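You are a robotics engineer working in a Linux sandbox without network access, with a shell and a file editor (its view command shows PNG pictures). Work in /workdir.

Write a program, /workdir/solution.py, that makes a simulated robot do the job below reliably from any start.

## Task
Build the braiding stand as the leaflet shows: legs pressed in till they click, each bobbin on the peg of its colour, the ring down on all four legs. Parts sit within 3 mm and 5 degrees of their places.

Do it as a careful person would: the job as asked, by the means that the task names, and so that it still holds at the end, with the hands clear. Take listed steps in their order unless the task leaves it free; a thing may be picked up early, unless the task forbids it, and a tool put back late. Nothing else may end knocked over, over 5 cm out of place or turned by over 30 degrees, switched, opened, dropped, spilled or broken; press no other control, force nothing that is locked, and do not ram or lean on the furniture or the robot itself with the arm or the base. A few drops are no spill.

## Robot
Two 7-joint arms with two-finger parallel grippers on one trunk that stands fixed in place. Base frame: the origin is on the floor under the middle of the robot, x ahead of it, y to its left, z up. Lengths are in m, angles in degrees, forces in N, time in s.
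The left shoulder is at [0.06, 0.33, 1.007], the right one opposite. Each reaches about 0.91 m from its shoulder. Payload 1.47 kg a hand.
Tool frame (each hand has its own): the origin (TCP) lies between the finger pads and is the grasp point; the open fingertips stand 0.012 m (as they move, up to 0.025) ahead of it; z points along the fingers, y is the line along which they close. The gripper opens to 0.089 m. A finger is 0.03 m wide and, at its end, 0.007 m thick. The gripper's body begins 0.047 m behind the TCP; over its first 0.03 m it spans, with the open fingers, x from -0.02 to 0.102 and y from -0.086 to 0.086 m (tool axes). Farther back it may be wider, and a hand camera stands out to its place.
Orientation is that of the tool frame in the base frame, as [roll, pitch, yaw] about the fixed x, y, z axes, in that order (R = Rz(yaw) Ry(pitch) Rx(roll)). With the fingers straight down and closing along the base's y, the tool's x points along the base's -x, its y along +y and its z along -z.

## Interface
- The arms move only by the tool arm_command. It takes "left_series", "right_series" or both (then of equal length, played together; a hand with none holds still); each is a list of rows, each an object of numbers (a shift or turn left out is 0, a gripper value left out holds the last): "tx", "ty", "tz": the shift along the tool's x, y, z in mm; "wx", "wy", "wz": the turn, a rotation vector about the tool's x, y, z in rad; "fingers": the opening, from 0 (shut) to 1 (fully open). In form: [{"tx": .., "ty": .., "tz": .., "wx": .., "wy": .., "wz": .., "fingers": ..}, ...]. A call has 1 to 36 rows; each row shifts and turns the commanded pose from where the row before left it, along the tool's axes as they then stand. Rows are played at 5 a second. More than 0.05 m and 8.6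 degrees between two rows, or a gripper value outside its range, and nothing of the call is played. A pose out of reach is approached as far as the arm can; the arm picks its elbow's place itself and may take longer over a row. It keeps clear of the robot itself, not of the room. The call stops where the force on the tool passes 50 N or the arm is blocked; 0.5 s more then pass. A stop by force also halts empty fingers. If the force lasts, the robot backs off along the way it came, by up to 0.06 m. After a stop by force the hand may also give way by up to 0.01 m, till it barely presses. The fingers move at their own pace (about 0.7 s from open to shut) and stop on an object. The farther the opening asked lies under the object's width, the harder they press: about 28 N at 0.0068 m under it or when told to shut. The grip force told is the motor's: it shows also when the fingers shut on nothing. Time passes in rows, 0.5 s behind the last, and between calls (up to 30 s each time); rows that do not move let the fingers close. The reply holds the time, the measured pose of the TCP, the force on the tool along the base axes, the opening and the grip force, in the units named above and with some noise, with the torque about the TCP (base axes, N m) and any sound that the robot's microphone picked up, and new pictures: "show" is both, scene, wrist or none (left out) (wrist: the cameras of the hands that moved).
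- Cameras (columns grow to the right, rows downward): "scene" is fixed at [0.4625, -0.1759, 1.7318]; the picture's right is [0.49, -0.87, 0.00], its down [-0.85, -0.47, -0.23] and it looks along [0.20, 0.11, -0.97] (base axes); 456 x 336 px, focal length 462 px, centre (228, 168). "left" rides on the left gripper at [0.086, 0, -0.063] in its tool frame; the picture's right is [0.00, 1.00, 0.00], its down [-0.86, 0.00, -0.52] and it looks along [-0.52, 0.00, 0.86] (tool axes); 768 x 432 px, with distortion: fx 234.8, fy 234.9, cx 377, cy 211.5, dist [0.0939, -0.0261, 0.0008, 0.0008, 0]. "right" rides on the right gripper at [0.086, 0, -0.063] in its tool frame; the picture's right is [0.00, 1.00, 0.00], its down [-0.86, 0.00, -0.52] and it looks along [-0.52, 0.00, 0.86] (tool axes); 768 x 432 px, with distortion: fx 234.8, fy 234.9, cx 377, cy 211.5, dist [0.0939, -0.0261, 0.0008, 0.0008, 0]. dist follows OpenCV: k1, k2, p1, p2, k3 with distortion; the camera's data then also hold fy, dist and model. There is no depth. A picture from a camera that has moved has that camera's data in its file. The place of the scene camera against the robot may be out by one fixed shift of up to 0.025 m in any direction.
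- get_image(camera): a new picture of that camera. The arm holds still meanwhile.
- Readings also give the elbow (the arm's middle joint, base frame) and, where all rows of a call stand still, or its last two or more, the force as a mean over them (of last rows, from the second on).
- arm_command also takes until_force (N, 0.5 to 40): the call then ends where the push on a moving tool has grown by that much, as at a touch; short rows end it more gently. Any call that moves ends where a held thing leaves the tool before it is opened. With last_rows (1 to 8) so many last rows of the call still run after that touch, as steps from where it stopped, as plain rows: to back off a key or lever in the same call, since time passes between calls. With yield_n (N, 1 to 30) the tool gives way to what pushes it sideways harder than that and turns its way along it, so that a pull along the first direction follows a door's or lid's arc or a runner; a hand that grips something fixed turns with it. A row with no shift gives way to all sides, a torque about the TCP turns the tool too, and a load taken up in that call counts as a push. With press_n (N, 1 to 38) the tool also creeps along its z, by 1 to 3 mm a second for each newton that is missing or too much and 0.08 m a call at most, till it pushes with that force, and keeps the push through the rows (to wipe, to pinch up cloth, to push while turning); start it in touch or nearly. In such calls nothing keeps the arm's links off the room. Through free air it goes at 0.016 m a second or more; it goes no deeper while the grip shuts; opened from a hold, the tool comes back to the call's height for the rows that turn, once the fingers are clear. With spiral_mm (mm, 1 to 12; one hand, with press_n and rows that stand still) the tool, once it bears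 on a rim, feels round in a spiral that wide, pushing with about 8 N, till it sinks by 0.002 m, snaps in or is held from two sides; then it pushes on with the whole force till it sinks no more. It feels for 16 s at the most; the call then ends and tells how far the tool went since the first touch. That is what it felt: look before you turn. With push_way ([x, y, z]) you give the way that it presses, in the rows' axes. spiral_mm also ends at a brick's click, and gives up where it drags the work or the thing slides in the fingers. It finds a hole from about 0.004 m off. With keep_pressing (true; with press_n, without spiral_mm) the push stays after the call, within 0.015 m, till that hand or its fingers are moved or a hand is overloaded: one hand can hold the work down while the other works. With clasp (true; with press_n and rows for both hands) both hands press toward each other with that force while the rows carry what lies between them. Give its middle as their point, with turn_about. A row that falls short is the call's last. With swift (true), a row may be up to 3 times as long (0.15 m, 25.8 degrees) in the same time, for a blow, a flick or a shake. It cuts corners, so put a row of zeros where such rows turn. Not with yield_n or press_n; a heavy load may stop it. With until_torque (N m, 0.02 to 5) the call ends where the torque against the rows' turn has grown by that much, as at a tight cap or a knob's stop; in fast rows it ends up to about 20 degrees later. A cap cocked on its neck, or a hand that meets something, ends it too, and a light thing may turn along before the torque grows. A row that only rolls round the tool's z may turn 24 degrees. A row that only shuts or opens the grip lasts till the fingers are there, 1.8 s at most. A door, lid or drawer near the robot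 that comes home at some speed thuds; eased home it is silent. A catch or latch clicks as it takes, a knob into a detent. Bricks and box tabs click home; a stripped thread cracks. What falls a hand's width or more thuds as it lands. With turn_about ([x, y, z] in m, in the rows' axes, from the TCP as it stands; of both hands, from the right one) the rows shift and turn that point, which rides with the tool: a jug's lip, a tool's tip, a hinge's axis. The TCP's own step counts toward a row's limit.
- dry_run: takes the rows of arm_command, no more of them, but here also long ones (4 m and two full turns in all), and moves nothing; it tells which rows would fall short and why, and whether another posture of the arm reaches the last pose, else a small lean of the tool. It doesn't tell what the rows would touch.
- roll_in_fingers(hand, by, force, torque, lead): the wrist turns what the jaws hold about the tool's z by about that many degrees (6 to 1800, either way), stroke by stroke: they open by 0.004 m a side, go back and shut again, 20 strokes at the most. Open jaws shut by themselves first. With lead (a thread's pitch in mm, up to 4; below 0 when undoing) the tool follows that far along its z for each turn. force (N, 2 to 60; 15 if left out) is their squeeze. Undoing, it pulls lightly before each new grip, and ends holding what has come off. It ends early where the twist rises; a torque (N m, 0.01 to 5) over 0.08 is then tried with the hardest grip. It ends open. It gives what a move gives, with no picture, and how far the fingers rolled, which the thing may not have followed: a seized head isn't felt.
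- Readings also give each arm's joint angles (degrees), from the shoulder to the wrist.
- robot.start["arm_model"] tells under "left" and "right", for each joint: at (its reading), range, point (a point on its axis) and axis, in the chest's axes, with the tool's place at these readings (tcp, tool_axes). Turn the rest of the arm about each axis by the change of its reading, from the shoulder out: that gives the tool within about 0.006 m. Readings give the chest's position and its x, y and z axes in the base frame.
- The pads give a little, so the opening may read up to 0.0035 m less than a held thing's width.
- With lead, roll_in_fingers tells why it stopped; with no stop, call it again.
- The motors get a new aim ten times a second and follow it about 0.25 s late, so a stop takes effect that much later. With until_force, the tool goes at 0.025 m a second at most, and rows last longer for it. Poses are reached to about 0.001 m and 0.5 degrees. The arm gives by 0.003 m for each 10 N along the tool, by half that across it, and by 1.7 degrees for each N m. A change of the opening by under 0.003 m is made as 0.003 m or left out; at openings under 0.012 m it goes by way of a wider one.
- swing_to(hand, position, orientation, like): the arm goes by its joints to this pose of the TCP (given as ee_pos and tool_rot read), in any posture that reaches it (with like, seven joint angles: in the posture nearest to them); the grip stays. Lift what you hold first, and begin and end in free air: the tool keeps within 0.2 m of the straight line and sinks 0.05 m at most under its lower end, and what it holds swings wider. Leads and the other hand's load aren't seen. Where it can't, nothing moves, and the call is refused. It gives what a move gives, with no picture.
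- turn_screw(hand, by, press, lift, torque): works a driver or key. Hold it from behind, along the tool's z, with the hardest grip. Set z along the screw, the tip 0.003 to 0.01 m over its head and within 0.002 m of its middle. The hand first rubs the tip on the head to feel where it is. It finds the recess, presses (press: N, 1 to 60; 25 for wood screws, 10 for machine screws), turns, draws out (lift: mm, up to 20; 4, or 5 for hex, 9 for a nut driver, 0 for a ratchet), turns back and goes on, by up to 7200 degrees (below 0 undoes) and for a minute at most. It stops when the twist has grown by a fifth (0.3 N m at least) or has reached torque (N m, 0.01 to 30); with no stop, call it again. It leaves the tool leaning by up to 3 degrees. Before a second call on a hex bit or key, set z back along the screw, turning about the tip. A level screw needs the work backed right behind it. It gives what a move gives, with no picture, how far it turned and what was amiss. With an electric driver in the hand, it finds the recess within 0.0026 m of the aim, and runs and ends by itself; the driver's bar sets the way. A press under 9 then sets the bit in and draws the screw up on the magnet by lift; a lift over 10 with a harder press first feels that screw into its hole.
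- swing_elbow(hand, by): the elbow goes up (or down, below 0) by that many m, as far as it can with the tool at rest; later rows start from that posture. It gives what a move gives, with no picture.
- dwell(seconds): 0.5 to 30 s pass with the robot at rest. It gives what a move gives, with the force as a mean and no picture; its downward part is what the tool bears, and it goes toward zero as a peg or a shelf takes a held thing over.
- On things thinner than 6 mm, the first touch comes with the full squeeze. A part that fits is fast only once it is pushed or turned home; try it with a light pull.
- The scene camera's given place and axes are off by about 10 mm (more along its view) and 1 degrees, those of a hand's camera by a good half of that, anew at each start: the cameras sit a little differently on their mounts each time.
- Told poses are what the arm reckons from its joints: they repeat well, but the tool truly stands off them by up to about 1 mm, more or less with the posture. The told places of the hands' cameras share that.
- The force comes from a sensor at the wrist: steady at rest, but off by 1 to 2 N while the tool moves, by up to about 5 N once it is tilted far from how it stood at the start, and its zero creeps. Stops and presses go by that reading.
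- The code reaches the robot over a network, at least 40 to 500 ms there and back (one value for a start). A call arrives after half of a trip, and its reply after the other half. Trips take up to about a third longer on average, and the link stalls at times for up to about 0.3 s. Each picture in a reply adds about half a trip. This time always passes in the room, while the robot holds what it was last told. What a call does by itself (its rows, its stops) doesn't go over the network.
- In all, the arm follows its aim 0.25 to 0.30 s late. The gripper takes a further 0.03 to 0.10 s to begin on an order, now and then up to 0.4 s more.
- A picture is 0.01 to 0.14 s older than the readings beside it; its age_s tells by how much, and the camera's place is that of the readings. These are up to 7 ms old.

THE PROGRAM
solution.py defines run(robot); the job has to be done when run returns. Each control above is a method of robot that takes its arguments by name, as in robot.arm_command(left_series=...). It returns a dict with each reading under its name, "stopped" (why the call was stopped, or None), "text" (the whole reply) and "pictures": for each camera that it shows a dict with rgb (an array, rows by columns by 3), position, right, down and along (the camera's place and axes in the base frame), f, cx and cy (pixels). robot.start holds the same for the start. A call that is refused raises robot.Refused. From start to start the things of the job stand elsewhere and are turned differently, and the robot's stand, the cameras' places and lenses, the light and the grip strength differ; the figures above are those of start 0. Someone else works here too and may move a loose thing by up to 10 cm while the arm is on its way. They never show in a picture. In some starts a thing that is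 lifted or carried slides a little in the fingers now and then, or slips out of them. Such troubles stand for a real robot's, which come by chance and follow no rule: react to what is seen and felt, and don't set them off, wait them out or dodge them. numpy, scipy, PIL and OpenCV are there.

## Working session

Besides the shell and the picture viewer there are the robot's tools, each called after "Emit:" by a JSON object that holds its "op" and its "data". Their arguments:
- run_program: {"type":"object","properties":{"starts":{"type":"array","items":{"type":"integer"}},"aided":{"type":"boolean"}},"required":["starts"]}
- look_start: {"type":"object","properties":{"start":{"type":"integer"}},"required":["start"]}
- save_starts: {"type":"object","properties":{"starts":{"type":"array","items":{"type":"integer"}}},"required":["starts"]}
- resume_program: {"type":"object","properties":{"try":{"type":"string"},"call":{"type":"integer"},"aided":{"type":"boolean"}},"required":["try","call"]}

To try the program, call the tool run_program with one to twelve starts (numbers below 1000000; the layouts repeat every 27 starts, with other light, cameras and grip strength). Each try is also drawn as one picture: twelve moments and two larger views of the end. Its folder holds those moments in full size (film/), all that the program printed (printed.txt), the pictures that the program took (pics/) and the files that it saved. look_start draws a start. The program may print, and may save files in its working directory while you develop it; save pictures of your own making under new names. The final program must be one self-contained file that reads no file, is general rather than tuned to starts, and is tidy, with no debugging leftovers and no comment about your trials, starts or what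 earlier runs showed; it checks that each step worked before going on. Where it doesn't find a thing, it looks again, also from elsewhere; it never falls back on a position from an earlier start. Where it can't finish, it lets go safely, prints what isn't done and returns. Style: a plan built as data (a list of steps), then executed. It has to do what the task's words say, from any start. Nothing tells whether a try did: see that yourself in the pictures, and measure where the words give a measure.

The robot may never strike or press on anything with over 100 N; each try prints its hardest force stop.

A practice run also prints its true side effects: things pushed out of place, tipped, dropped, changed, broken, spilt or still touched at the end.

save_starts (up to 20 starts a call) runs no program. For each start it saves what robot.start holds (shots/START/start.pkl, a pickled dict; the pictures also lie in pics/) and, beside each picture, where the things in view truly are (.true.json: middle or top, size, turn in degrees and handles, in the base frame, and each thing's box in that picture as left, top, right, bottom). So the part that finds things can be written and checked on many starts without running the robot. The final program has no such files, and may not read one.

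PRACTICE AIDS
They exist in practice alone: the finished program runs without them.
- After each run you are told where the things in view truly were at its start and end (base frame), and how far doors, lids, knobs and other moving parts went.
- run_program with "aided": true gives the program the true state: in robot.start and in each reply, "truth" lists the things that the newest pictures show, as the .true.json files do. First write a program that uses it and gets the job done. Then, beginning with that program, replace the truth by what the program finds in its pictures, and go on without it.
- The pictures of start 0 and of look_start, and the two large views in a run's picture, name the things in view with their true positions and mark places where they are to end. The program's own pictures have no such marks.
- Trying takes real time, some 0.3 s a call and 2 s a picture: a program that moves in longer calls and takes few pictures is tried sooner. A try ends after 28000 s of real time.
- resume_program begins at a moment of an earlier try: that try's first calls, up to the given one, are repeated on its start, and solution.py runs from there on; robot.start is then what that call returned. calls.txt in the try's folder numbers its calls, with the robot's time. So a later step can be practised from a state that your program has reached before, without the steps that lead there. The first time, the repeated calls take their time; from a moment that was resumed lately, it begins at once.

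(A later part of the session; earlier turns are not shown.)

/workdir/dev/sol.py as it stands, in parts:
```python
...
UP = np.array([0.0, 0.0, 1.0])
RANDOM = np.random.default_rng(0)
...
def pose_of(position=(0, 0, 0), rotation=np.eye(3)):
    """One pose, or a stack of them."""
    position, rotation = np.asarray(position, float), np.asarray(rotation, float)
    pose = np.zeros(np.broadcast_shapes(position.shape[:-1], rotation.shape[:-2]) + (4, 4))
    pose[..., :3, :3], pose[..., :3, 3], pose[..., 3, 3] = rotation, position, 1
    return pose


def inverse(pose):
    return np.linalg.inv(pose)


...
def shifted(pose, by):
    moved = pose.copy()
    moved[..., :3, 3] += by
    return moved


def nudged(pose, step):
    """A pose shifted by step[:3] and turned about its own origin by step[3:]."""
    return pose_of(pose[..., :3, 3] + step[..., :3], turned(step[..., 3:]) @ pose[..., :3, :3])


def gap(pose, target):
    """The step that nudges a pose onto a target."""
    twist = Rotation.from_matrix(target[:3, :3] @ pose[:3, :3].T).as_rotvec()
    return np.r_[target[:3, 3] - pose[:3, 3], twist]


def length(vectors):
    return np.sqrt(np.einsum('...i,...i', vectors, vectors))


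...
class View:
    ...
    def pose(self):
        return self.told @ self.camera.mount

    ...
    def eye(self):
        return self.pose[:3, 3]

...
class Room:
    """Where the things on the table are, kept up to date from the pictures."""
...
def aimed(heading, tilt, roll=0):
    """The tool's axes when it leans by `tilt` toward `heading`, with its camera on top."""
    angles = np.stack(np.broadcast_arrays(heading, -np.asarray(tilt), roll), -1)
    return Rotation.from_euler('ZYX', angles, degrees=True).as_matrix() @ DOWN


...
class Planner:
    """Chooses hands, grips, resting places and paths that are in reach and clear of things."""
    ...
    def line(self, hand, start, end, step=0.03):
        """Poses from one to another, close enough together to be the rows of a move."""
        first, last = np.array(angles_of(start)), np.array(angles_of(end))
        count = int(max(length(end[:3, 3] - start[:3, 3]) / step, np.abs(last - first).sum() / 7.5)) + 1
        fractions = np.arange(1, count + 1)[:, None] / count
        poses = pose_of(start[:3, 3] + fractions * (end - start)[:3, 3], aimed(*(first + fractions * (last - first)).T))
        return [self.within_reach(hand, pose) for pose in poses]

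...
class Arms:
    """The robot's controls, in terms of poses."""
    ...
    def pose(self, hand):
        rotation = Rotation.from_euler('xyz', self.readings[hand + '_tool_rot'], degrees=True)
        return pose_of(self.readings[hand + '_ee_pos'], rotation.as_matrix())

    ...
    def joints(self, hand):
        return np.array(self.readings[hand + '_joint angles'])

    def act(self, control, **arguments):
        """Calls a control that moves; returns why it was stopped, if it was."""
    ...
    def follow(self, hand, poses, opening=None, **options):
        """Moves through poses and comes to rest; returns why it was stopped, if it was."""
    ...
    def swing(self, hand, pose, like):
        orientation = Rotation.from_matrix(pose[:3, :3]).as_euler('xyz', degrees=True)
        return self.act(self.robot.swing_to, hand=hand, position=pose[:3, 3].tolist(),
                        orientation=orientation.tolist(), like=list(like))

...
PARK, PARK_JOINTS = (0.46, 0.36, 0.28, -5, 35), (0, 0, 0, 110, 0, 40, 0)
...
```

```bash
cd /workdir; sed -n 40,80p runs/005_start2/printed.txt | cut -c1-230; cat > solution.py <<'E'
import numpy as np
from scipy.spatial.transform import Rotation
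def run(robot):
    h='right'
    def show(n,r):
        print(n,r['time_s'],r[h+'_ee_pos'],r[h+'_tool_rot'],'F',r[h+'_wrist_force'],'M',r[h+'_moment'],(r['stopped'] or '')[:90],[l for l in r['text'].split('\n') if l.startswith('heard')])
        return r
    r=show('start',robot.start)
    R=Rotation.from_euler('xyz',r[h+'_tool_rot'],degrees=True).as_matrix()
    for f in (15,25,38):
        r=show('press%d'%f,robot.arm_command(right_series=[{}]*8,press_n=f,push_way=(-R[2]).tolist()))
        r=show('dwell',robot.dwell(seconds=0.5))
    r=robot.get_image(camera=h)
    print([(t['centre'],t['tilt']) for t in r['truth'] if t['name'] in('stand leg','braiding stand base')])
E
```

```text
[{'name': 'braiding stand base', 'centre': [0.687, -0.099, 0.763], 'size': [0.2, 0.2, 0.046], 'yaw': -81.0, 'tilt': 0, 'foot_top_z': [0.74, 0.786]}, {'name': 'stand leg', 'centre': [0.731, -0.132, 0.807], 'size': [0.022, 0.022, 0.
=== leg 2
 t 63.0 left [0.6725, 0.1596, 0.9395] [179.8, -39.8, -14.8] F [0.3, -0.6, -0.6] M [0.06, -0.02, 0.05] o 0.0528 0.0 stop None ['stops so far: 1']
 t 64.3 left [0.6675, 0.1614, 0.8669] [-179.4, -40.3, -15.4] F [0.4, -0.5, -0.6] M [0.04, -0.01, 0.05] o 0.0528 0.1 stop None ['stops so far: 1']
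 t 65.3 left [0.6862, 0.1572, 0.8438] [179.8, -39.9, -14.9] F [0.2, -0.5, -0.8] M [0.04, -0.05, 0.04] o 0.0528 0.1 stop None ['stops so far: 1']
grip t 66.6 left [0.6859, 0.1572, 0.8437] [179.8, -39.9, -14.9] F [0.1, -0.6, -0.5] M [0.04, -0.04, 0.04] o 0.0216 28.5 stop None ['stops so far: 1']
pull t 68.3 left [0.6857, 0.1574, 0.8636] [179.8, -39.9, -14.9] F [0.6, -1.0, -1.2] M [0.09, -0.02, 0.08] o 0.0216 27.9 stop None ['stops so far: 1']
lift t 69.5 left [0.686, 0.1571, 0.9036] [179.8, -39.9, -14.9] F [0.1, -0.7, -0.9] M [0.05, -0.06, 0.05] o 0.0216 28.3 stop None ['stops so far: 1']
 t 72.5 left [0.6522, -0.1381, 0.913] [179.5, -40.0, -34.6] F [0.2, -0.7, -1.0] M [0.04, -0.03, 0.04] o 0.0216 28.2 stop None ['stops so far: 1']
 t 73.6 left [0.6525, -0.1388, 0.8581] [-179.6, -40.3, -35.1] F [0.5, -0.5, -0.9] M [0.02, 0.01, 0.01] o 0.0216 28.0 stop None ['stops so far: 1']
 t 74.5 left [0.6521, -0.1389, 0.8577] [-179.9, -39.8, -35.4] F [0.4, -0.9, -0.8] M [0.07, -0.01, 0.05] o 0.0216 28.0 stop None ['stops so far: 1']
target z at rim [ 0.652  -0.1387  0.8528]
touch t 76.1 left [0.6524, -0.1391, 0.8527] [-179.9, -39.8, -35.0] F [0.0, -1.1, -0.4] M [0.07, -0.05, 0.08] o 0.0216 27.8 stop stopped in row 5 (left hand): the force on the tool changed by as much as was asked; the commanded pos
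spiral t 88.2 left [0.6509, -0.1417, 0.795] [-179.9, -43.1, -34.2] F [0.5, -0.5, -0.1] M [0.02, -0.01, 0.05] o 0.0216 28.2 stop stopped in row 5 (left hand): it sank and bears again, or is held from two sides; the commanded pose i
press38 t 90.9 left [0.6518, -0.1424, 0.7926] [180.0, -44.3, -34.0] F [-20.7, 12.0, 37.2] M [0.31, 0.33, 0.07] o 0.0216 27.7 stop None ['stops so far: 1']
grip t 92.8 left [0.6517, -0.1423, 0.7924] [180.0, -44.3, -34.0] F [0.6, -0.9, -0.7] M [0.06, -0.01, 0.06] o 0.0504 0.0 stop None ['stops so far: 1']
 t 94.2 left [0.6436, -0.1364, 0.8481] [179.8, -43.2, -33.9] F [0.5, -1.0, -0.9] M [0.07, -0.03, 0.07] o 0.0504 0.1 stop None ['stops so far: 1']
[{'name': 'braiding stand base', 'centre': [0.687, -0.099, 0.763], 'size': [0.2, 0.2, 0.046], 'yaw': -81.0, 'tilt': 0, 'foot_top_z': [0.74, 0.786]}, {'name': 'stand leg', 'centre': [0.731, -0.132, 0.807], 'size': [0.022, 0.022, 0.
=== leg 3
 t 97.2 left [0.7313, 0.1594, 0.94] [-180.0, -40.2, -15.1] F [0.2, -1.1, -0.4] M [0.09, -0.04, 0.09] o 0.0532 0.0 stop None ['stops so far: 1']
 t 98.7 left [0.7248, 0.1621, 0.8661] [-180.0, -39.9, -15.1] F [0.4, -0.8, -0.7] M [0.08, -0.02, 0.07] o 0.0532 0.1 stop None ['stops so far: 1']
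 t 99.7 left [0.7443, 0.1578, 0.8442] [180.0, -39.8, -15.1] F [0.7, -0.6, -1.0] M [0.04, -0.02, 0.04] o 0.0532 0.0 stop None ['stops so far: 1']
grip t 100.9 left [0.7442, 0.1594, 0.8437] [-179.5, -39.8, -14.8] F [0.9, 1.8, -0.7] M [0.25, -0.03, 0.05] o 0.0216 28.4 stop None ['stops so far: 1']
pull t 102.8 left [0.7443, 0.1569, 0.8646] [179.9, -39.8, -14.6] F [0.6, -0.6, -1.1] M [0.05, -0.02, 0.04] o 0.0216 28.0 stop None ['stops so far: 1']
lift t 103.8 left [0.7435, 0.1575, 0.9042] [-180.0, -39.7, -14.6] F [0.4, -0.5, -1.1] M [0.04, -0.03, 0.04] o 0.0216 28.0 stop None ['stops so far: 1']
 t 105.9 left [0.6769, -0.0042, 0.9125] [179.9, -40.1, -35.0] F [0.5, -0.8, -1.4] M [0.03, -0.04, 0.04] o 0.0216 28.5 stop None ['stops so far: 1']
 t 107.0 left [0.6776, -0.0033, 0.858] [-179.6, -40.0, -35.3] F [0.4, -0.9, -1.3] M [0.05, -0.06, 0.07] o 0.0216 27.5 stop None ['stops so far: 1']
 t 107.9 left [0.6759, -0.0038, 0.8579] [179.9, -40.2, -35.1] F [0.4, -0.9, -1.1] M [0.06, -0.02, 0.05] o 0.0216 28.0 stop None ['stops so far: 1']
target z at rim [ 0.6768 -0.0039  0.8528]
touch t 110.6 left [0.6772, -0.0044, 0.8376] [179.9, -40.2, -35.0] F [0.4, -0.9, -0.5] M [0.06, -0.05, 0.06] o 0.0216 28.5 stop stopped in row 9 (left hand): the force on the tool changed by as much as was asked; the commanded pos
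press15 t 113.2 left [0.6779, -0.0044, 0.8359] [-179.9, -40.5, -35.0] F [-5.4, 1.3, 14.9] M [0.06, 0.03, 0.02] o 0.0216 28.2 stop None ['heard: snap', 'stops so far: 1']
press30 t 115.8 left [0.681, -0.0066, 0.8181] [-179.9, -41.2, -34.9] F [-3.1, -0.6, 23.2] M [0.01, 0.03, 0.08] o 0.0216 27.9 stop None ['stops so far: 1']
press38 t 118.5 left [0.682, -0.0072, 0.798] [180.0, -41.5, -35.0] F [-8.3, 1.4, 38.7] M [0.12, 0.33, 0.05] o 0.0212 27.8 stop None ['stops so far: 1']
grip t 120.5 left [0.6819, -0.007, 0.7983] [-179.9, -41.6, -34.9] F [-0.2, -0.4, -0.2] M [0.0, -0.09, 0.04] o 0.05 0.0 stop None ['stops so far: 1']
 t 121.8 left [0.6684, 0.0022, 0.8521] [-179.9, -39.7, -34.9] F [0.6, -0.8, -0.8] M [0.05, 0.0, 0.03] o 0.05 0.1 stop None ['stops so far: 1']
[{'name': 'braiding stand base', 'centre': [0.72, -0.044, 0.763], 'size': [0.2, 0.2, 0.046], 'yaw': -89.0, 'tilt': 0, 'foot_top_z': [0.74, 0.786]}, {'name': 'stand leg', 'centre': [0.759, -0.083, 0.807], 'size': [0.022, 0.022, 0.1
 t 124.2 left [0.5499, 0.1002, 0.9504] [-179.7, -70.1, -60.4] F [1.1, -1.7, -1.4] M [-0.08, -0.05, -0.02] o 0.05 0.0 stop None ['stops so far: 1']
 t 127.8 left [0.5499, 0.149, 0.9799] [180.0, -45.0, 0.1] F [0.2, -1.1, -0.9] M [0.09, -0.09, 0.1] o 0.05 0.2 stop None ['stops so far: 1']
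 t 131.4 right [0.4999, -0.1203, 1.0196] [1.1, -80.0, -91.3] F [1.7, -2.4, -1.3] M [0.12, -0.06, 0.24] o 0.0888 0.1 stop None ['stops so far: 1']
grip t 132.7 left [0.5501, 0.1488, 0.9792] [180.0, -45.0, 0.1] F [0.4, -0.4, -0.5] M [0.04, -0.02, 0.04] o 0.0888 0.1 stop None ['stops so far: 1']
grip t 134.0 left [0.5501, 0.1487, 0.9792] [180.0, -45.0, 0.1] F [0.4, -0.5, -0.6] M [0.05, -0.03, 0.05] o 0.05 0.1 stop None ['stops so far: 1']
```

Emit:
{"op": "resume_program", "data": {"try": "008_start2", "call": 92, "aided": true}}

```text
start 2: the program ran to its end; ended at 177 s after 7 calls; force stops 0; side effects: bs leg2 is still touched; picture: runs/009_start2/film.png
truly, at the start (base frame, m): braiding stand base middle [0.686, -0.099, 0.763], turned -81.0 degrees; braiding bobbin middle [0.689, 0.086, 0.771], turned 10.0 degrees; braiding bobbin middle [0.506, -0.062, 0.76], turned 83.0 degrees; braiding bobbin middle [0.747, 0.086, 0.771], turned 60.0 degrees; braiding bobbin middle [0.631, 0.086, 0.771], turned -40.0 degrees; braiding ring middle [0.631, -0.364, 0.776], turned -82.0 degrees; stand leg middle [0.573, 0.156, 0.813], turned -90.0 degrees; stand leg middle [0.631, 0.156, 0.813], turned -90.0 degrees; stand leg middle [0.689, 0.156, 0.813], turned -90.0 degrees; stand leg middle [0.747, 0.156, 0.813], turned -90.0 degrees; leg board middle [0.66, 0.12, 0.755], turned -90.0 degrees; spool pack middle [0.572, 0.425, 0.759], turned -95.0 degrees; spool pack middle [0.66, 0.425, 0.759], turned -84.0 degrees; spool pack middle [0.572, 0.519, 0.759], turned -86.0 degrees; mat middle [0.66, 0.472, 0.742], turned -90.0 degrees; clasp tin middle [0.748, 0.425, 0.756], turned -90.0 degrees
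truly, at the end (base frame, m): braiding stand base middle [0.686, -0.099, 0.763], turned -81.0 degrees; braiding bobbin middle [0.689, 0.087, 0.771], turned 9.0 degrees; braiding bobbin middle [0.506, -0.062, 0.76], turned 83.0 degrees; braiding bobbin middle [0.747, 0.086, 0.771], turned 59.0 degrees; braiding bobbin middle [0.631, 0.088, 0.771], turned -41.0 degrees; braiding ring middle [0.631, -0.364, 0.776], turned -82.0 degrees; stand leg middle [0.731, -0.132, 0.807], turned -120.0 degrees; stand leg middle [0.719, -0.054, 0.807], turned -112.0 degrees; stand leg middle [0.69, 0.157, 0.813], turned -91.0 degrees; stand leg middle [0.748, 0.156, 0.813], turned -91.0 degrees; leaflet middle [0.936, -0.073, 0.873], turned -93.0 degrees; leg board middle [0.66, 0.122, 0.755], turned -91.0 degrees; spool pack middle [0.572, 0.425, 0.759], turned -95.0 degrees; spool pack middle [0.572, 0.519, 0.759], turned -86.0 degrees; spool pack middle [0.66, 0.425, 0.759], turned -84.0 degrees; ring rest middle [0.631, -0.364, 0.753], turned -82.0 degrees
start 167.0 [0.725, -0.0503, 0.8931] [180.0, -15.3, 29.8] F [0.2, 0.2, 0.1] M [-0.04, 0.03, 0.0] stopped in row 6 (right hand): the force on the tool changed by as much as was asked; the  []
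press15 169.2 [0.727, -0.0495, 0.8927] [-179.8, -15.8, 29.7] F [0.2, 0.1, 15.4] M [-0.09, 0.13, 0.0]  []
dwell 170.3 [0.727, -0.0495, 0.8927] [-179.8, -15.8, 29.7] F [0.2, 0.1, 15.4] M [-0.1, 0.12, 0.01]  []
press25 172.5 [0.726, -0.0501, 0.8919] [-179.9, -15.6, 29.7] F [-7.4, -5.0, 25.4] M [-0.23, 0.39, 0.04]  ['heard: snap']
dwell 173.6 [0.7261, -0.0501, 0.8918] [-179.9, -15.5, 29.7] F [-7.6, -5.1, 25.4] M [-0.23, 0.42, 0.04]  []
press38 175.8 [0.726, -0.05, 0.8918] [-180.0, -15.7, 29.7] F [-13.2, -8.7, 38.5] M [-0.37, 0.66, 0.06]  []
dwell 176.9 [0.7261, -0.05, 0.8918] [-180.0, -15.7, 29.7] F [-13.2, -8.7, 38.6] M [-0.38, 0.66, 0.05]  []
[([0.686, -0.099, 0.763], 0), ([0.731, -0.132, 0.807], 0), ([0.719, -0.054, 0.807], 1), ([0.69, 0.157, 0.813], 0), ([0.748, 0.156, 0.813], 0)]
```

```bash
cd /workdir; cat > solution.py <<'E'
import numpy as np
from scipy.spatial.transform import Rotation
def run(robot):
    h='right'
    def show(n,r):
        print(n,r['time_s'],r[h+'_ee_pos'],r[h+'_tool_rot'][1],'F',r[h+'_wrist_force'],(r['stopped'] or '')[:60],[l for l in r['text'].split('\n') if l.startswith('heard')])
        return r
    r=show('start',robot.start)
    R=Rotation.from_euler('xyz',r[h+'_tool_rot'],degrees=True).as_matrix()
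    p0=np.array(r[h+'_ee_pos'])
    fw=R[:,2]*[1,1,0]; fw/=np.linalg.norm(fw)
    def back(r):
        for k in range(2):
            d=R.T@(p0+[0,0,0.002]-r[h+'_ee_pos'])*1000
            r=robot.arm_command(right_series=[dict(tx=d[0],ty=d[1],tz=d[2]),{},{}])
        return show('  back',r)
    for lean in (-15,-25,-8,0,15):
        w=np.sin(np.radians(lean))*fw-np.cos(np.radians(lean))*np.array([0,0,1])
        r=show('lean%d'%lean,robot.arm_command(right_series=[{}]*12,press_n=38,push_way=(R.T@w).tolist()))
        r=back(r)
E
```

```text
(no output)
```

Emit:
{"op": "resume_program", "data": {"try": "008_start2", "call": 92, "aided": true}}

```text
start 2: the program ran to its end; ended at 195 s after 15 calls; force stops 0; side effects: bs leg2 is still touched; picture: runs/010_start2/film.png
truly, at the start (base frame, m): braiding stand base middle [0.686, -0.099, 0.763], turned -81.0 degrees; braiding bobbin middle [0.689, 0.086, 0.771], turned 10.0 degrees; braiding bobbin middle [0.506, -0.062, 0.76], turned 83.0 degrees; braiding bobbin middle [0.747, 0.086, 0.771], turned 60.0 degrees; braiding bobbin middle [0.631, 0.086, 0.771], turned -40.0 degrees; braiding ring middle [0.631, -0.364, 0.776], turned -82.0 degrees; stand leg middle [0.573, 0.156, 0.813], turned -90.0 degrees; stand leg middle [0.631, 0.156, 0.813], turned -90.0 degrees; stand leg middle [0.689, 0.156, 0.813], turned -90.0 degrees; stand leg middle [0.747, 0.156, 0.813], turned -90.0 degrees; leg board middle [0.66, 0.12, 0.755], turned -90.0 degrees; spool pack middle [0.572, 0.425, 0.759], turned -95.0 degrees; spool pack middle [0.66, 0.425, 0.759], turned -84.0 degrees; spool pack middle [0.572, 0.519, 0.759], turned -86.0 degrees; mat middle [0.66, 0.472, 0.742], turned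 -90.0 degrees; clasp tin middle [0.748, 0.425, 0.756], turned -90.0 degrees
truly, at the end (base frame, m): braiding stand base middle [0.686, -0.099, 0.763], turned -81.0 degrees; braiding bobbin middle [0.689, 0.087, 0.771], turned 9.0 degrees; braiding bobbin middle [0.506, -0.062, 0.76], turned 83.0 degrees; braiding bobbin middle [0.747, 0.086, 0.771], turned 59.0 degrees; braiding bobbin middle [0.631, 0.088, 0.771], turned -41.0 degrees; braiding ring middle [0.631, -0.364, 0.776], turned -82.0 degrees; stand leg middle [0.731, -0.132, 0.807], turned -120.0 degrees; stand leg middle [0.719, -0.054, 0.807], turned -112.0 degrees; stand leg middle [0.69, 0.157, 0.813], turned -91.0 degrees; stand leg middle [0.748, 0.156, 0.813], turned -91.0 degrees; leaflet middle [0.936, -0.073, 0.873], turned -93.0 degrees; leg board middle [0.66, 0.122, 0.755], turned -91.0 degrees; spool pack middle [0.572, 0.425, 0.759], turned -95.0 degrees; spool pack middle [0.572, 0.519, 0.759], turned -86.0 degrees; spool pack middle [0.66, 0.425, 0.759], turned -84.0 degrees; ring rest middle [0.631, -0.364, 0.753], turned -82.0 degrees
start 167.0 [0.725, -0.0503, 0.8931] -15.3 F [0.2, 0.2, 0.1] stopped in row 6 (right hand): the force on the tool changed []
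lean-15 170.5 [0.7239, -0.0515, 0.8922] -17.4 F [-0.5, -0.3, 2.4] stopped in row 12 (right hand): the arm was blocked; the com ['heard: snap']
  back 173.0 [0.7253, -0.0503, 0.8951] -17.5 F [0.4, 0.0, -0.1]  []
lean-25 176.5 [0.7216, -0.052, 0.8925] -21.3 F [-0.8, 0.2, 2.0] stopped in row 12 (right hand): the arm was blocked; the com []
  back 179.0 [0.7251, -0.0504, 0.8949] -21.1 F [0.1, -0.2, -0.2]  []
lean-8 182.0 [0.7255, -0.0503, 0.8923] -22.2 F [-15.0, -9.0, 38.7]  []
  back 184.5 [0.7254, -0.0504, 0.8923] -22.2 F [-9.7, -6.5, 32.7]  []
lean0 187.5 [0.7254, -0.0503, 0.8923] -22.3 F [-11.8, -7.6, 37.3]  []
  back 189.9 [0.7253, -0.0506, 0.8924] -22.6 F [-6.4, -5.2, 30.0]  []
lean15 193.0 [0.7255, -0.0504, 0.8923] -22.4 F [-11.2, -8.1, 35.5]  []
  back 195.4 [0.7253, -0.0504, 0.8924] -22.5 F [-5.7, -5.5, 28.9]  []
```

```bash
cd /workdir; cat dev/sol.py > solution.py; cat >> solution.py <<'E'

def run(robot):
    np.set_printoptions(precision=1,suppress=True,linewidth=200)
    a=Arms(robot); h='right'; out=open('log.txt','w')
    print(robot.start['text'],file=out)
    C=a.pose(h)
    def go(n,T,rest=1,**k):
        nonlocal C
        N=int(max(length(T[:3,3]-C[:3,3])/0.02,length(gap(C,T)[3:])/0.12))+1
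        g=gap(C,T); P=[nudged(C,g*(i+1)/N) for i in range(N)]
        rows=[dict(zip(('tx','ty','tz','wx','wy','wz'),(gap(np.eye(4),inverse(b)@c)*np.repeat([1000,1],3)).tolist())) for b,c in zip([C]+P,P)]
        a.act(robot.arm_command,right_series=rows+[{}]*rest,**k); C=T
        print(n,gap(C,a.pose(h))*np.repeat([1000,57.3],3),a.readings['stopped'],file=out)
    H=shifted(C,[0,0,0.08]); go('up',H)
    for k in range(3): go('still',H)
    for k in range(3):
        go('away',shifted(H,RANDOM.normal(size=3)*[.02,.02,0]+[-.03,0,0.03])); go('back',H)
    for d in (0.0005,0.001,0.002,0.004):
        go('x%g'%d,shifted(H,[d,0,0])); go('back',H)
    for k in range(3):
        go('down',shifted(H,[0,0,-0.03]),until_force=6); go('back',H,rest=4)
    print(a.readings['text'],file=out)
    go('press',shifted(H,[0,0,-0.078]))
    a.act(robot.arm_command,right_series=[{}]*8,press_n=38,push_way=(-C[2,:3]).tolist())
    print(a.readings['text'],file=out)
    go('back',H)
E
```

```text
(no output)
```

Emit:
{"op": "resume_program", "data": {"try": "008_start2", "call": 92}}

```text
start 2: the program ran to its end; ended at 205 s after 27 calls; force stops 0; side effects: none; picture: runs/011_start2/film.png
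truly, at the start (base frame, m): braiding stand base middle [0.686, -0.099, 0.763], turned -81.0 degrees; braiding bobbin middle [0.689, 0.086, 0.771], turned 10.0 degrees; braiding bobbin middle [0.506, -0.062, 0.76], turned 83.0 degrees; braiding bobbin middle [0.747, 0.086, 0.771], turned 60.0 degrees; braiding bobbin middle [0.631, 0.086, 0.771], turned -40.0 degrees; braiding ring middle [0.631, -0.364, 0.776], turned -82.0 degrees; stand leg middle [0.573, 0.156, 0.813], turned -90.0 degrees; stand leg middle [0.631, 0.156, 0.813], turned -90.0 degrees; stand leg middle [0.689, 0.156, 0.813], turned -90.0 degrees; stand leg middle [0.747, 0.156, 0.813], turned -90.0 degrees; leg board middle [0.66, 0.12, 0.755], turned -90.0 degrees; spool pack middle [0.572, 0.425, 0.759], turned -95.0 degrees; spool pack middle [0.66, 0.425, 0.759], turned -84.0 degrees; spool pack middle [0.572, 0.519, 0.759], turned -86.0 degrees; mat middle [0.66, 0.472, 0.742], turned -90.0 degrees; clasp tin middle [0.748, 0.425, 0.756], turned -90.0 degrees
truly, at the end (base frame, m): braiding stand base middle [0.686, -0.099, 0.763], turned -81.0 degrees; braiding bobbin middle [0.689, 0.087, 0.771], turned 9.0 degrees; braiding bobbin middle [0.506, -0.062, 0.76], turned 83.0 degrees; braiding bobbin middle [0.747, 0.086, 0.771], turned 59.0 degrees; braiding bobbin middle [0.631, 0.088, 0.771], turned -41.0 degrees; braiding ring middle [0.631, -0.364, 0.776], turned -82.0 degrees; stand leg middle [0.731, -0.132, 0.807], turned -120.0 degrees; stand leg middle [0.719, -0.055, 0.807], turned -112.0 degrees; stand leg middle [0.69, 0.157, 0.813], turned -91.0 degrees; stand leg middle [0.748, 0.156, 0.813], turned -91.0 degrees; leaflet middle [0.936, -0.073, 0.873], turned -93.0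 degrees; leg board middle [0.66, 0.122, 0.755], turned -91.0 degrees; spool pack middle [0.572, 0.425, 0.759], turned -95.0 degrees; spool pack middle [0.572, 0.519, 0.759], turned -86.0 degrees; spool pack middle [0.66, 0.425, 0.759], turned -84.0 degrees; mat middle [0.66, 0.472, 0.742], turned -90.0 degrees
```

```bash
cd /workdir; cat runs/011_start2/log.txt | cut -c1-400 | grep -v -E "^(left|chest)"
```

```text
time_s: 167.0
right_ee_pos: [0.725, -0.0503, 0.8931]
right_tool_rot: [180.0, -15.3, 29.8]
right_wrist_force: [0.2, 0.2, 0.1]
right_moment: [-0.04, 0.03, 0.0]
right_opening: 0.0
right_finger_force: 20.4
right_joint angles: [-2.0, 50.3, 39.6, 69.6, -33.7, 55.4, 8.6]
right_elbow: [0.3119, -0.305, 1.163]
right joints allow a turn about the tool's z of: [190.0, -190.0]
stopped in row 6 (right hand): the force on the tool changed by as much as was asked; the commanded pose now lies on the row's line, as far along as the tool got
up [ 0.1 -0.9  0.5  0.1  0.2 -0. ] None
still [ 0.1 -1.   0.2  0.1  0.3 -0. ] None
still [ 0.1 -1.   0.3  0.1  0.3 -0. ] None
still [ 0.1 -1.   0.2  0.1  0.3 -0. ] None
away [ 0.5 -0.2  0.3  0.1  0.2 -0. ] None
back [ 0.3 -0.3 -0.9  0.1  0.3 -0. ] None
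away [ 0.5 -1.2 -0.5  0.1  0.2 -0. ] None
back [ 0.3 -0.2 -0.6  0.1  0.3 -0. ] None
away [ 0.1 -0.7 -0.3  0.1  0.3 -0. ] None
back [ 0.1 -0.4  0.4  0.1  0.2 -0. ] None
x0.0005 [-0.3 -0.4  0.3  0.1  0.3 -0. ] None
back [ 0.2 -0.4  0.3  0.1  0.3 -0. ] None
x0.001 [ 0.3 -0.5 -0.1  0.1  0.3 -0. ] None
back [ 0.2 -0.5 -0.4  0.1  0.3 -0. ] None
x0.002 [ 0.4 -0.4 -0.4  0.1  0.3 -0. ] None
back [-0.1 -0.5 -0.3  0.1  0.3 -0. ] None
x0.004 [ 0.5 -0.6 -0.5  0.1  0.3 -0. ] None
back [ 0.4 -0.4 -0.5  0.1  0.2 -0. ] None
down [ 0.2 -0.7 -0.7  0.1  0.3 -0. ] None
back [ 0.2 -0.5 -0.1  0.1  0.3 -0. ] None
down [ 0.  -0.6  0.   0.1  0.3 -0. ] None
back [-0.2 -0.8 -0.2  0.1  0.3 -0. ] None
down [ 0.1 -0.3 -0.2  0.1  0.3 -0. ] None
back [ 0.2 -0.7 -0.3  0.1  0.3 -0. ] None
time_s: 199.8
right_ee_pos: [0.7252, -0.051, 0.9728]
right_tool_rot: [-179.8, -15.1, 29.7]
right_wrist_force: [0.2, 0.3, -0.4]
right_mean force: [0.04, 0.24, -0.3]
right_moment: [-0.04, 0.02, -0.01]
right_opening: 0.0
right_finger_force: 19.9
right_joint angles: [0.7, 47.0, 39.1, 60.4, -29.0, 65.9, 5.1]
right_elbow: [0.302, -0.2937, 1.1768]
right joints allow a turn about the tool's z of: [180.0, -190.0]
press [-0.4 -0.4 -0.1  0.1  0.3 -0. ] None
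time_s: 203.7
right_ee_pos: [0.7279, -0.0497, 0.8924]
right_tool_rot: [179.9, -16.2, 29.8]
right_wrist_force: [-11.7, -7.8, 36.7]
right_mean force: [-4.99, -3.41, 23.37]
right_moment: [-0.26, 0.53, 0.1]
right_opening: 0.0
right_finger_force: 22.1
right_joint angles: [-1.7, 50.4, 38.8, 69.7, -33.5, 54.0, 8.5]
right_elbow: [0.3129, -0.305, 1.1621]
right joints allow a turn about the tool's z of: [200.0, -190.0]
heard: snap
back [  0.    0.  -36.9   0.3   0.3   0.4] None
```

```bash
cd /workdir; cat dev/sol.py > solution.py; cat >> solution.py <<'E'

def run(robot):
    np.set_printoptions(precision=2,suppress=True,linewidth=200)
    a=Arms(robot); h='right'; out=open('log.txt','w')
    C=a.pose(h)
    def go(n,T,rest=1,**k):
        nonlocal C
        N=int(max(length(T[:3,3]-C[:3,3])/0.02,length(gap(C,T)[3:])/0.12))+1
        g=gap(C,T); P=[nudged(C,g*(i+1)/N) for i in range(N)]
        rows=[dict(zip(('tx','ty','tz','wx','wy','wz'),(gap(np.eye(4),inverse(b)@c)*np.repeat([1000,1],3)).tolist())) for b,c in zip([C]+P,P)]
        a.act(robot.arm_command,right_series=rows+[{}]*rest,**k); C=T
        print(n,gap(C,a.pose(h))*np.repeat([1000,57.3],3),a.readings['stopped'],file=out)
    H=shifted(C,[-0.03,0,0.09]); go('up',H)
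    for k in range(4):
        go('away',nudged(H,RANDOM.normal(size=6)*[.02,.02,0,.1,.1,.2])); go('back',H)
        go('  shift',shifted(H,[0,0,-0.02])); go('  back',H)
    for d in (0.0001,0.002,0.005,0.01,0.02):
        go('r%g'%d,nudged(H,np.r_[0,0,0,0,d,0])); go('back',H)
E
```

```text
(no output)
```

Emit:
{"op": "resume_program", "data": {"try": "008_start2", "call": 92}}

```text
start 2: the program ran to its end; ended at 199 s after 27 calls; force stops 0; side effects: none; picture: runs/012_start2/film.png
truly, at the start (base frame, m): braiding stand base middle [0.686, -0.099, 0.763], turned -81.0 degrees; braiding bobbin middle [0.689, 0.086, 0.771], turned 10.0 degrees; braiding bobbin middle [0.506, -0.062, 0.76], turned 83.0 degrees; braiding bobbin middle [0.747, 0.086, 0.771], turned 60.0 degrees; braiding bobbin middle [0.631, 0.086, 0.771], turned -40.0 degrees; braiding ring middle [0.631, -0.364, 0.776], turned -82.0 degrees; stand leg middle [0.573, 0.156, 0.813], turned -90.0 degrees; stand leg middle [0.631, 0.156, 0.813], turned -90.0 degrees; stand leg middle [0.689, 0.156, 0.813], turned -90.0 degrees; stand leg middle [0.747, 0.156, 0.813], turned -90.0 degrees; leg board middle [0.66, 0.12, 0.755], turned -90.0 degrees; spool pack middle [0.572, 0.425, 0.759], turned -95.0 degrees; spool pack middle [0.66, 0.425, 0.759], turned -84.0 degrees; spool pack middle [0.572, 0.519, 0.759], turned -86.0 degrees; mat middle [0.66, 0.472, 0.742], turned -90.0 degrees; clasp tin middle [0.748, 0.425, 0.756], turned -90.0 degrees
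truly, at the end (base frame, m): braiding stand base middle [0.686, -0.099, 0.763], turned -81.0 degrees; braiding bobbin middle [0.689, 0.087, 0.771], turned 9.0 degrees; braiding bobbin middle [0.506, -0.062, 0.76], turned 83.0 degrees; braiding bobbin middle [0.747, 0.086, 0.771], turned 59.0 degrees; braiding bobbin middle [0.631, 0.088, 0.771], turned -41.0 degrees; braiding ring middle [0.631, -0.364, 0.776], turned -82.0 degrees; stand leg middle [0.731, -0.132, 0.807], turned -120.0 degrees; stand leg middle [0.719, -0.054, 0.808], turned -112.0 degrees; stand leg middle [0.69, 0.157, 0.813], turned -91.0 degrees; stand leg middle [0.748, 0.156, 0.813], turned -91.0 degrees; leaflet middle [0.936, -0.073, 0.873], turned -93.0 degrees; spool pack middle [0.572, 0.425, 0.759], turned -95.0 degrees; leg board middle [0.66, 0.122, 0.755], turned -91.0 degrees; spool pack middle [0.572, 0.519, 0.759], turned -86.0 degrees; spool pack middle [0.66, 0.425, 0.759], turned -84.0 degrees; mat middle [0.66, 0.472, 0.742], turned -90.0 degrees
```

```bash
cd /workdir; cat runs/012_start2/log.txt | cut -c1-400 | grep -v -E "^(left|chest)"
```

```text
up [ 0.2  -0.9   0.2   0.02  0.36 -0.05] None
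away [ 0.29 -0.86 -0.6   0.05  0.54 -0.07] None
back [-0.1  -0.8  -0.6   0.25  0.14  0.18] None
  shift [ 0.   -1.3  -0.1   0.25  0.14  0.18] None
  back [-0.4  -1.1  -0.3   0.25  0.14  0.18] None
away [-0.38 -0.44 -0.1   0.35  0.23  0.38] None
back [ 0.   -0.9   0.3  -0.15  0.26  0.1 ] None
  shift [-0.2  -0.5  -0.6  -0.15  0.26  0.2 ] None
  back [-0.2  -0.5  -0.4  -0.15  0.26  0.2 ] None
away [ 0.5  -1.02 -0.2   0.09  0.41 -0.05] None
back [-0.1  -1.   -0.9   0.    0.58  0.18] None
  shift [ 0.2  -1.2  -0.6   0.    0.58  0.08] None
  back [-0.2  -0.5  -0.1   0.05  0.49  0.18] None
away [-0.33 -0.35  0.4   0.27  0.41  0.18] None
back [-0.4  -1.1   0.    0.05  0.49  0.38] None
  shift [ 0.3  -1.1   0.2  -0.03  0.44  0.35] None
  back [-0.4  -1.    0.1   0.02  0.36  0.35] None
r0.0001 [-0.4  -1.   -0.3   0.02  0.35  0.35] None
back [-0.4  -1.   -0.2   0.02  0.36  0.35] None
r0.002 [-0.4  -1.   -0.2   0.02  0.24  0.35] None
back [-0.4  -1.   -0.2   0.02  0.36  0.35] None
r0.005 [-0.4  -1.   -0.2   0.02  0.07  0.35] None
back [-0.4  -1.   -0.2   0.02  0.36  0.35] None
r0.01 [-0.2  -0.9  -0.3   0.02  0.36  0.33] None
back [ 0.   -1.   -0.3   0.02  0.36  0.35] None
r0.02 [ 0.1  -0.7  -0.3   0.08  0.28  0.4 ] None
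back [ 0.   -1.    0.    0.02  0.36  0.35] None
```

```bash
cd /workdir; cat dev/sol.py > solution.py; cat >> solution.py <<'E'

def run(robot):
    np.set_printoptions(precision=3,suppress=True,linewidth=200)
    a=Arms.__new__(Arms); a.robot=robot; a.readings=robot.start; a.clicks=0; h='left'; out=open('log.txt','w')
    P=Planner(Room(),{'left':np.array([.06,.33,1.007])})
    T=pose_of((0.6510,-0.1414,0.8114),aimed(-44.9,40))
    def dry(step=0.03,z=0):
        here=a.pose(h)
        path=P.line(h,here,shifted(here,z*UP))+P.line(h,shifted(here,z*UP),shifted(T,(0.05+z)*UP),step)+[T]
        print('  ',len(path),robot.dry_run(left_series=a.rows(h,path))['text'][:200].replace('\n',' '),file=out)
        return path
    def st(n): print(n,a.joints(h),a.readings['left_elbow'],a.pose(h)[:3,3],a.readings['stopped'],file=out)
    st('start'); dry(); dry(0.012); dry(z=0.04); dry(z=0.1)
    for by in (-0.04,-0.04,-0.04,0.12,0.04):
        try: a.act(robot.swing_elbow,hand=h,by=by)
        except Mishap as m: print(m,file=out)
        st('elbow %g'%by); dry(); dry(z=0.04)
    path=dry(z=0.06)[:-1]
    for p in path:
        a.follow(h,[p]); st('go %.4f'%length(p[:3,3]-a.pose(h)[:3,3]))
E
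```

```text
(no output)
```

Emit:
{"op": "resume_program", "data": {"try": "008_start2", "call": 114}}

```text
start 2: the program ran to its end; ended at 229 s after 33 calls; force stops 0; side effects: bs leg3 is still touched; picture: runs/013_start2/film.png
truly, at the start (base frame, m): braiding stand base middle [0.686, -0.099, 0.763], turned -81.0 degrees; braiding bobbin middle [0.689, 0.086, 0.771], turned 10.0 degrees; braiding bobbin middle [0.506, -0.062, 0.76], turned 83.0 degrees; braiding bobbin middle [0.747, 0.086, 0.771], turned 60.0 degrees; braiding bobbin middle [0.631, 0.086, 0.771], turned -40.0 degrees; braiding ring middle [0.631, -0.364, 0.776], turned -82.0 degrees; stand leg middle [0.573, 0.156, 0.813], turned -90.0 degrees; stand leg middle [0.631, 0.156, 0.813], turned -90.0 degrees; stand leg middle [0.689, 0.156, 0.813], turned -90.0 degrees; stand leg middle [0.747, 0.156, 0.813], turned -90.0 degrees; leg board middle [0.66, 0.12, 0.755], turned -90.0 degrees; spool pack middle [0.572, 0.425, 0.759], turned -95.0 degrees; spool pack middle [0.66, 0.425, 0.759], turned -84.0 degrees; spool pack middle [0.572, 0.519, 0.759], turned -86.0 degrees; mat middle [0.66, 0.472, 0.742], turned -90.0 degrees; clasp tin middle [0.748, 0.425, 0.756], turned -90.0 degrees
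truly, at the end (base frame, m): braiding stand base middle [0.686, -0.099, 0.763], turned -81.0 degrees; braiding bobbin middle [0.689, 0.087, 0.771], turned 9.0 degrees; braiding bobbin middle [0.506, -0.062, 0.76], turned 83.0 degrees; braiding bobbin middle [0.747, 0.086, 0.771], turned 59.0 degrees; braiding bobbin middle [0.631, 0.087, 0.771], turned -41.0 degrees; braiding ring middle [0.631, -0.364, 0.776], turned -82.0 degrees; stand leg middle [0.731, -0.132, 0.807], turned -120.0 degrees; stand leg middle [0.719, -0.055, 0.808], turned -113.0 degrees; stand leg middle [0.656, -0.101, 0.918], turned -117.0 degrees; stand leg middle [0.748, 0.156, 0.813], turned -91.0 degrees; leg board middle [0.66, 0.121, 0.755], turned -91.0 degrees; leaflet middle [0.936, -0.073, 0.873], turned -93.0 degrees; ring rest middle [0.631, -0.364, 0.753], turned -82.0 degrees; calculator middle [0.3, -0.58, 0.81], turned 174.0 degrees; rubber stamp middle [0.33, -0.7, 0.839], turned -172.0 degrees
```

```bash
cd /workdir; cat runs/013_start2/log.txt | cut -c1-260; python3 -c "
import pickle;s=pickle.load(open('shots/0/start.pkl','rb'));print(s['arm_model']['left'])"
```

```text
start [  34.7   37.7  -35.5   94.8 -110.7  -23.7  119.5] [0.2519, 0.234, 1.213] [0.688 0.156 0.868] None
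   12 left hand would fall short: row 11 (row 11: the arm is stretched; short by 0.023 m and 2.0 degrees; another posture of the arm reaches the last pose)
   27 left hand would fall short: row 25, 26 (row 25: the arm is stretched; short by 0.011 m and 1.0 degrees; another posture of the arm reaches the last pose)
   13 left hand would fall short: row 11, 12, 13 (row 11: the arm is stretched; short by 0.007 m and 1.0 degrees; another posture of the arm reaches the last pose)
   15 left hand would fall short: row 12, 13, 14, 15 (row 12: the arm is stretched; short by 0.009 m and 1.0 degrees; another posture of the arm reaches the last pose)
elbow -0.04 [ 52.1  51.9 -64.   96.9 -86.5 -40.9 111.2] [0.248, 0.1659, 1.17] [0.689 0.156 0.868] None
   13 left hand would fall short: row 12 (row 12: the arm is stretched; short by 0.019 m and 2.0 degrees; another posture of the arm reaches the last pose)
   14 left hand would fall short: row 12, 13, 14 (row 12: the arm is stretched; short by 0.008 m and 1.0 degrees; another posture of the arm reaches the last pose)
elbow -0.04 [ 56.4  61.9 -75.2  96.2 -78.8 -50.8 113.9] [0.2491, 0.1379, 1.1329] [0.688 0.156 0.868] None
   13 left hand would fall short: row 12 (row 12: the arm is stretched; short by 0.022 m and 2.0 degrees; another posture of the arm reaches the last pose)
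   14 left hand would fall short: row 12, 13, 14 (row 12: the arm is stretched; short by 0.008 m and 1.0 degrees; another posture of the arm reaches the last pose)
elbow -0.04 [ 58.   73.  -85.5  94.9 -71.1 -60.9 118.4] [0.2529, 0.1188, 1.0889] [0.688 0.156 0.867] None
   13 left hand would fall short: row 12 (row 12: the arm is stretched; short by 0.022 m and 2.0 degrees; another posture of the arm reaches the last pose)
   14 left hand would fall short: row 12, 13, 14 (row 12: the arm is stretched; short by 0.008 m and 1.0 degrees; another posture of the arm reaches the last pose)
elbow 0.12 [  41.5   41.2  -45.7   96.  -100.6  -28.7  113.9] [0.25, 0.2119, 1.2031] [0.689 0.156 0.868] None
   13 left hand would fall short: row 12 (row 12: the arm is stretched; short by 0.019 m and 2.0 degrees; another posture of the arm reaches the last pose)
   14 left hand would fall short: row 12, 13, 14 (row 12: the arm is stretched; short by 0.007 m and 1.0 degrees; another posture of the arm reaches the last pose)
elbow 0.04 [  37.5   39.1  -39.8   95.3 -106.1  -25.7  116.8] [0.2522, 0.2251, 1.209] [0.689 0.156 0.868] None
   13 left hand would fall short: row 12 (row 12: the arm is stretched; short by 0.019 m and 2.0 degrees; another posture of the arm reaches the last pose)
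   14 left hand would fall short: row 12, 13, 14 (row 12: the arm is stretched; short by 0.007 m and 1.0 degrees; another posture of the arm reaches the last pose)
   14 left hand would fall short: row 12, 13, 14 (row 12: the arm is stretched; short by 0.017 m and 2.0 degrees; another posture of the arm reaches the last pose)
go 0.0007 [  42.    39.4  -46.7   91.6 -111.3  -30.8  125.1] [0.245, 0.2149, 1.21] [0.688 0.157 0.898] None
go 0.0004 [  44.7   40.   -51.9   87.6 -115.   -35.6  131.3] [0.24, 0.209, 1.211] [0.689 0.156 0.928] None
go 0.0010 [  46.2   41.   -51.4   86.  -114.9  -36.2  131.7] [0.24, 0.202, 1.2071] [0.685 0.129 0.926] None
go 0.0008 [  47.5   42.2  -51.1   83.8 -114.9  -37.   132.3] [0.2399, 0.1941, 1.2019] [0.682 0.102 0.927] None
go 0.0006 [  48.1   44.2  -50.7   80.3 -115.1  -39.2  133. ] [0.2431, 0.1869, 1.194] [0.678 0.075 0.926] None
go 0.0005 [  49.4   46.   -50.8   77.3 -115.2  -40.   134.1] [0.243, 0.179, 1.1869] [0.675 0.049 0.925] None
go 0.0004 [  49.9   47.9  -50.2   73.9 -114.6  -41.1  135. ] [0.2448, 0.1721, 1.178] [0.672 0.021 0.925] None
go 0.0007 [  50.3   51.8  -51.3   67.  -115.3  -44.3  138.8] [0.2519, 0.1632, 1.1619] [ 0.668 -0.006  0.924] None
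go 0.0008 [  50.1   54.3  -51.    61.7 -115.   -46.1  139.7] [0.256, 0.1588, 1.151] [ 0.664 -0.033  0.924] None
go 0.0002 [  49.2   58.4  -51.7   53.5 -114.7  -48.8  143.3] [0.265, 0.1549, 1.133] [ 0.661 -0.06   0.923] None
go 0.0008 [  46.8   63.8  -52.8   41.6 -114.1  -52.3  148.1] [0.28, 0.1569, 1.108] [ 0.658 -0.087  0.922] None
go 0.0147 [  44.5   70.7  -65.    29.2 -103.8  -58.5  153.4] [0.296, 0.1651, 1.0831] [ 0.655 -0.1    0.922] None
go 0.0414 [  44.3   71.   -65.2   28.5 -103.7  -58.5  153.8] [0.2968, 0.1661, 1.0819] [ 0.655 -0.1    0.922] None
{'at': [90.61, -28.54, -66.31, 119.32, -27.02, 74.7, -145.19], 'range': [[-175.0, 175.0], [-116.0, 118.0], [-175.0, 175.0], [-3.0, 181.0], [-175.0, 175.0], [-95.0, 178.0], [-175.0, 175.0]], 'point': [[0.06, 0.33, 0.0], [0.06, 0.33, 0.0], [0.0615, 0.47, 0.2574], [0.1094, 0.4509, 0.2675], [0.4158, 0.281, 0.2441], [0.4158, 0.281, 0.2441], [0.4783, 0.2377, 0.1472]], 'axis': [[0.0, 0.0, -1.0], [0.9999, -0.0106, 0.0], [-0.0051, -0.4777, -0.8785], [0.4103, 0.8001, -0.4375], [-0.7926, 0.5502, 0.2628], [0.5704, 0.8213, 0.0009], [-0.0015, -0.0001, 1.0]], 'slides': [False, False, False, False, False, False, False], 'tcp': [0.4786, 0.2377, -0.0026], 'tool_axes': [[-1.0, -0.0006, -0.0015], [-0.0006, 1.0, 0.0001], [0.0015, 0.0001, -1.0]]}
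```

```bash
cd /workdir; cat dev/sol.py > solution.py; cat >> solution.py <<'E'

def run(robot):
    np.set_printoptions(precision=3,suppress=True,linewidth=200)
    a=Arms.__new__(Arms); a.robot=robot; a.readings=robot.start; a.clicks=0; h='left'; out=open('log.txt','w')
    P=Planner(Room(),{'left':np.array([.06,.33,1.007])})
    def route(tilt,heading=-15.3):
        G=pose_of((0.6862,0.1556,0.8169),aimed(heading,tilt)); T=pose_of((0.6510,-0.1414,0.8114),aimed(-44.9,tilt))
        return [shifted(G,0.204*UP),shifted(G,0.07*UP),G,shifted(G,0.08*UP),shifted(T,0.085*UP),T]
    def dry(n,path):
        print(n,len(path),robot.dry_run(left_series=a.rows(h,path))['text'][:150].replace('\n',' '),file=out)
    def st(n): print(n,a.joints(h),a.readings['left_elbow'],a.pose(h)[:3,3],a.readings['stopped'],file=out)
    def fine(R,step):
        o=[];c=a.pose(h)
        for r in R: o+=P.line(h,c,r,step); c=r
        return o
    st('start')
    for tilt in (20,30,40,50):
        dry('long %d'%tilt,route(tilt)); dry('fine',fine(route(tilt),0.036)[:36])
    park=a.pose(h)
    for tilt,opt in ((40,{}),(40,dict(until_force=6)),(30,dict(until_force=6)),(50,dict(until_force=6))):
        R=route(tilt); R[2]=shifted(R[2],0.0*UP); R=[shifted(r,[0,0.13,0]) if i<4 else r for i,r in enumerate(R)][:4]
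        for i,r in enumerate(R):
            a.follow(h,P.line(h,a.pose(h),r),**(opt if i in(1,2) else {})); st('  t%d %s %d'%(tilt,bool(opt),i))
        a.follow(h,P.line(h,a.pose(h),R[0])); a.follow(h,P.line(h,a.pose(h),park)); a.swing(h,park,PARK_JOINTS); st('park')
E
```

```text
(no output)
```

Emit:
{"op": "resume_program", "data": {"try": "008_start2", "call": 105}}

```text
start 2: the program ran to its end; ended at 260 s after 36 calls; force stops 0; side effects: none; picture: runs/014_start2/film.png
truly, at the start (base frame, m): braiding stand base middle [0.686, -0.099, 0.763], turned -81.0 degrees; braiding bobbin middle [0.689, 0.086, 0.771], turned 10.0 degrees; braiding bobbin middle [0.506, -0.062, 0.76], turned 83.0 degrees; braiding bobbin middle [0.747, 0.086, 0.771], turned 60.0 degrees; braiding bobbin middle [0.631, 0.086, 0.771], turned -40.0 degrees; braiding ring middle [0.631, -0.364, 0.776], turned -82.0 degrees; stand leg middle [0.573, 0.156, 0.813], turned -90.0 degrees; stand leg middle [0.631, 0.156, 0.813], turned -90.0 degrees; stand leg middle [0.689, 0.156, 0.813], turned -90.0 degrees; stand leg middle [0.747, 0.156, 0.813], turned -90.0 degrees; leg board middle [0.66, 0.12, 0.755], turned -90.0 degrees; spool pack middle [0.572, 0.425, 0.759], turned -95.0 degrees; spool pack middle [0.66, 0.425, 0.759], turned -84.0 degrees; spool pack middle [0.572, 0.519, 0.759], turned -86.0 degrees; mat middle [0.66, 0.472, 0.742], turned -90.0 degrees; clasp tin middle [0.748, 0.425, 0.756], turned -90.0 degrees
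truly, at the end (base frame, m): braiding stand base middle [0.686, -0.099, 0.763], turned -81.0 degrees; braiding bobbin middle [0.689, 0.087, 0.771], turned 9.0 degrees; braiding bobbin middle [0.506, -0.062, 0.76], turned 83.0 degrees; braiding bobbin middle [0.747, 0.086, 0.771], turned 59.0 degrees; braiding bobbin middle [0.631, 0.088, 0.771], turned -41.0 degrees; braiding ring middle [0.631, -0.364, 0.776], turned -82.0 degrees; stand leg middle [0.731, -0.132, 0.807], turned -120.0 degrees; stand leg middle [0.719, -0.055, 0.808], turned -113.0 degrees; stand leg middle [0.69, 0.157, 0.813], turned -91.0 degrees; stand leg middle [0.748, 0.156, 0.813], turned -91.0 degrees; spool pack middle [0.572, 0.425, 0.759], turned -95.0 degrees; ring rest middle [0.631, -0.364, 0.753], turned -82.0 degrees; spool pack middle [0.572, 0.519, 0.759], turned -86.0 degrees; spool pack middle [0.66, 0.425, 0.759], turned -84.0 degrees; calculator middle [0.3, -0.58, 0.81], turned 174.0 degrees; mat middle [0.66, 0.472, 0.742], turned -90.0 degrees
```

```bash
cd /workdir; cat runs/014_start2/log.txt | cut -c1-260
```

```text
start [-28.3 -40.6  21.1 153.8  38.2  34.9 -38.8] [-0.0661, 0.241, 1.261] [0.46  0.36  1.021] None
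long 20 6 every row is in reach
fine 30 every row is in reach
long 30 6 every row is in reach
fine 30 every row is in reach
long 40 6 every row is in reach
fine 30 every row is in reach
long 50 6 every row is in reach
fine 30 every row is in reach
  t40 False 0 [-27.9   8.1  32.3 117.   12.4  17.5 -23.2] [0.1492, 0.3451, 1.291] [0.687 0.285 1.02 ] None
  t40 False 1 [-23.1  22.5  28.1 124.    8.5  -3.  -24.4] [0.2119, 0.368, 1.2599] [0.685 0.286 0.887] None
  t40 False 2 [-19.8  32.8  24.9 123.4   6.8 -12.7 -25.6] [0.255, 0.3771, 1.227] [0.687 0.285 0.817] None
  t40 False 3 [-24.6  21.4  29.5 123.7   7.7  -1.3 -23.9] [0.207, 0.369, 1.2632] [0.686 0.285 0.897] None
park [-29.3 -41.1  22.2 153.8  39.2  35.3 -39.2] [-0.066, 0.236, 1.26] [0.459 0.359 1.021] None
  t40 True 0 [-29.5   8.2  33.9 116.9  13.2  17.7 -24.2] [0.1479, 0.3461, 1.2911] [0.687 0.285 1.021] None
  t40 True 1 [-23.4  22.6  28.5 123.9   9.   -2.9 -24.7] [0.2129, 0.3689, 1.2601] [0.686 0.286 0.887] None
  t40 True 2 [-19.6  32.9  24.7 123.4   7.1 -12.8 -26.1] [0.2551, 0.3761, 1.2269] [0.687 0.286 0.817] None
  t40 True 3 [-22.6  21.1  27.7 123.7   8.3  -1.4 -23.6] [0.2071, 0.365, 1.2639] [0.686 0.285 0.897] None
park [-29.1 -40.8  21.5 153.5  38.8  35.6 -39.2] [-0.066, 0.2381, 1.261] [0.46  0.36  1.021] None
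  t30 True 0 [-31.7  12.1  36.8 107.5  -1.8  33.4 -11.5] [0.1639, 0.3572, 1.2851] [0.687 0.285 1.02 ] None
  t30 True 1 [-26.7  23.6  30.3 116.5 -14.   14.2  -4.1] [0.214, 0.3782, 1.2572] [0.686 0.285 0.887] None
  t30 True 2 [-19.4  31.4  21.4 117.  -19.    5.   -0.6] [0.25, 0.3771, 1.2321] [0.686 0.285 0.817] None
  t30 True 3 [-27.3  22.4  31.1 116.5 -12.7  15.   -5.1] [0.209, 0.3762, 1.2611] [0.686 0.286 0.897] None
park [-29.8 -41.   22.6 153.7  39.7  35.3 -39.8] [-0.065, 0.2351, 1.2599] [0.46 0.36 1.02] None
  t50 True 0 [-19.9   6.9  27.7 121.   47.9   5.3 -54.9] [0.145, 0.335, 1.2921] [0.686 0.286 1.022] None
  t50 True 1 [-48.9  45.   69.6 120.4  57.  -28.8 -88.3] [0.2421, 0.4641, 1.201] [0.686 0.285 0.887] None
  t50 True 2 [-47.6  59.5  67.  121.2  42.  -37.5 -85.4] [0.273, 0.4918, 1.1378] [0.686 0.286 0.816] None
  t50 True 3 [-48.6  41.7  69.  119.7  61.3 -26.2 -90. ] [0.2351, 0.454, 1.2129] [0.686 0.285 0.897] None
park [-27.7 -40.5  20.6 153.8  38.1  34.8 -38.8] [-0.067, 0.243, 1.262] [0.46  0.36  1.021] None
```

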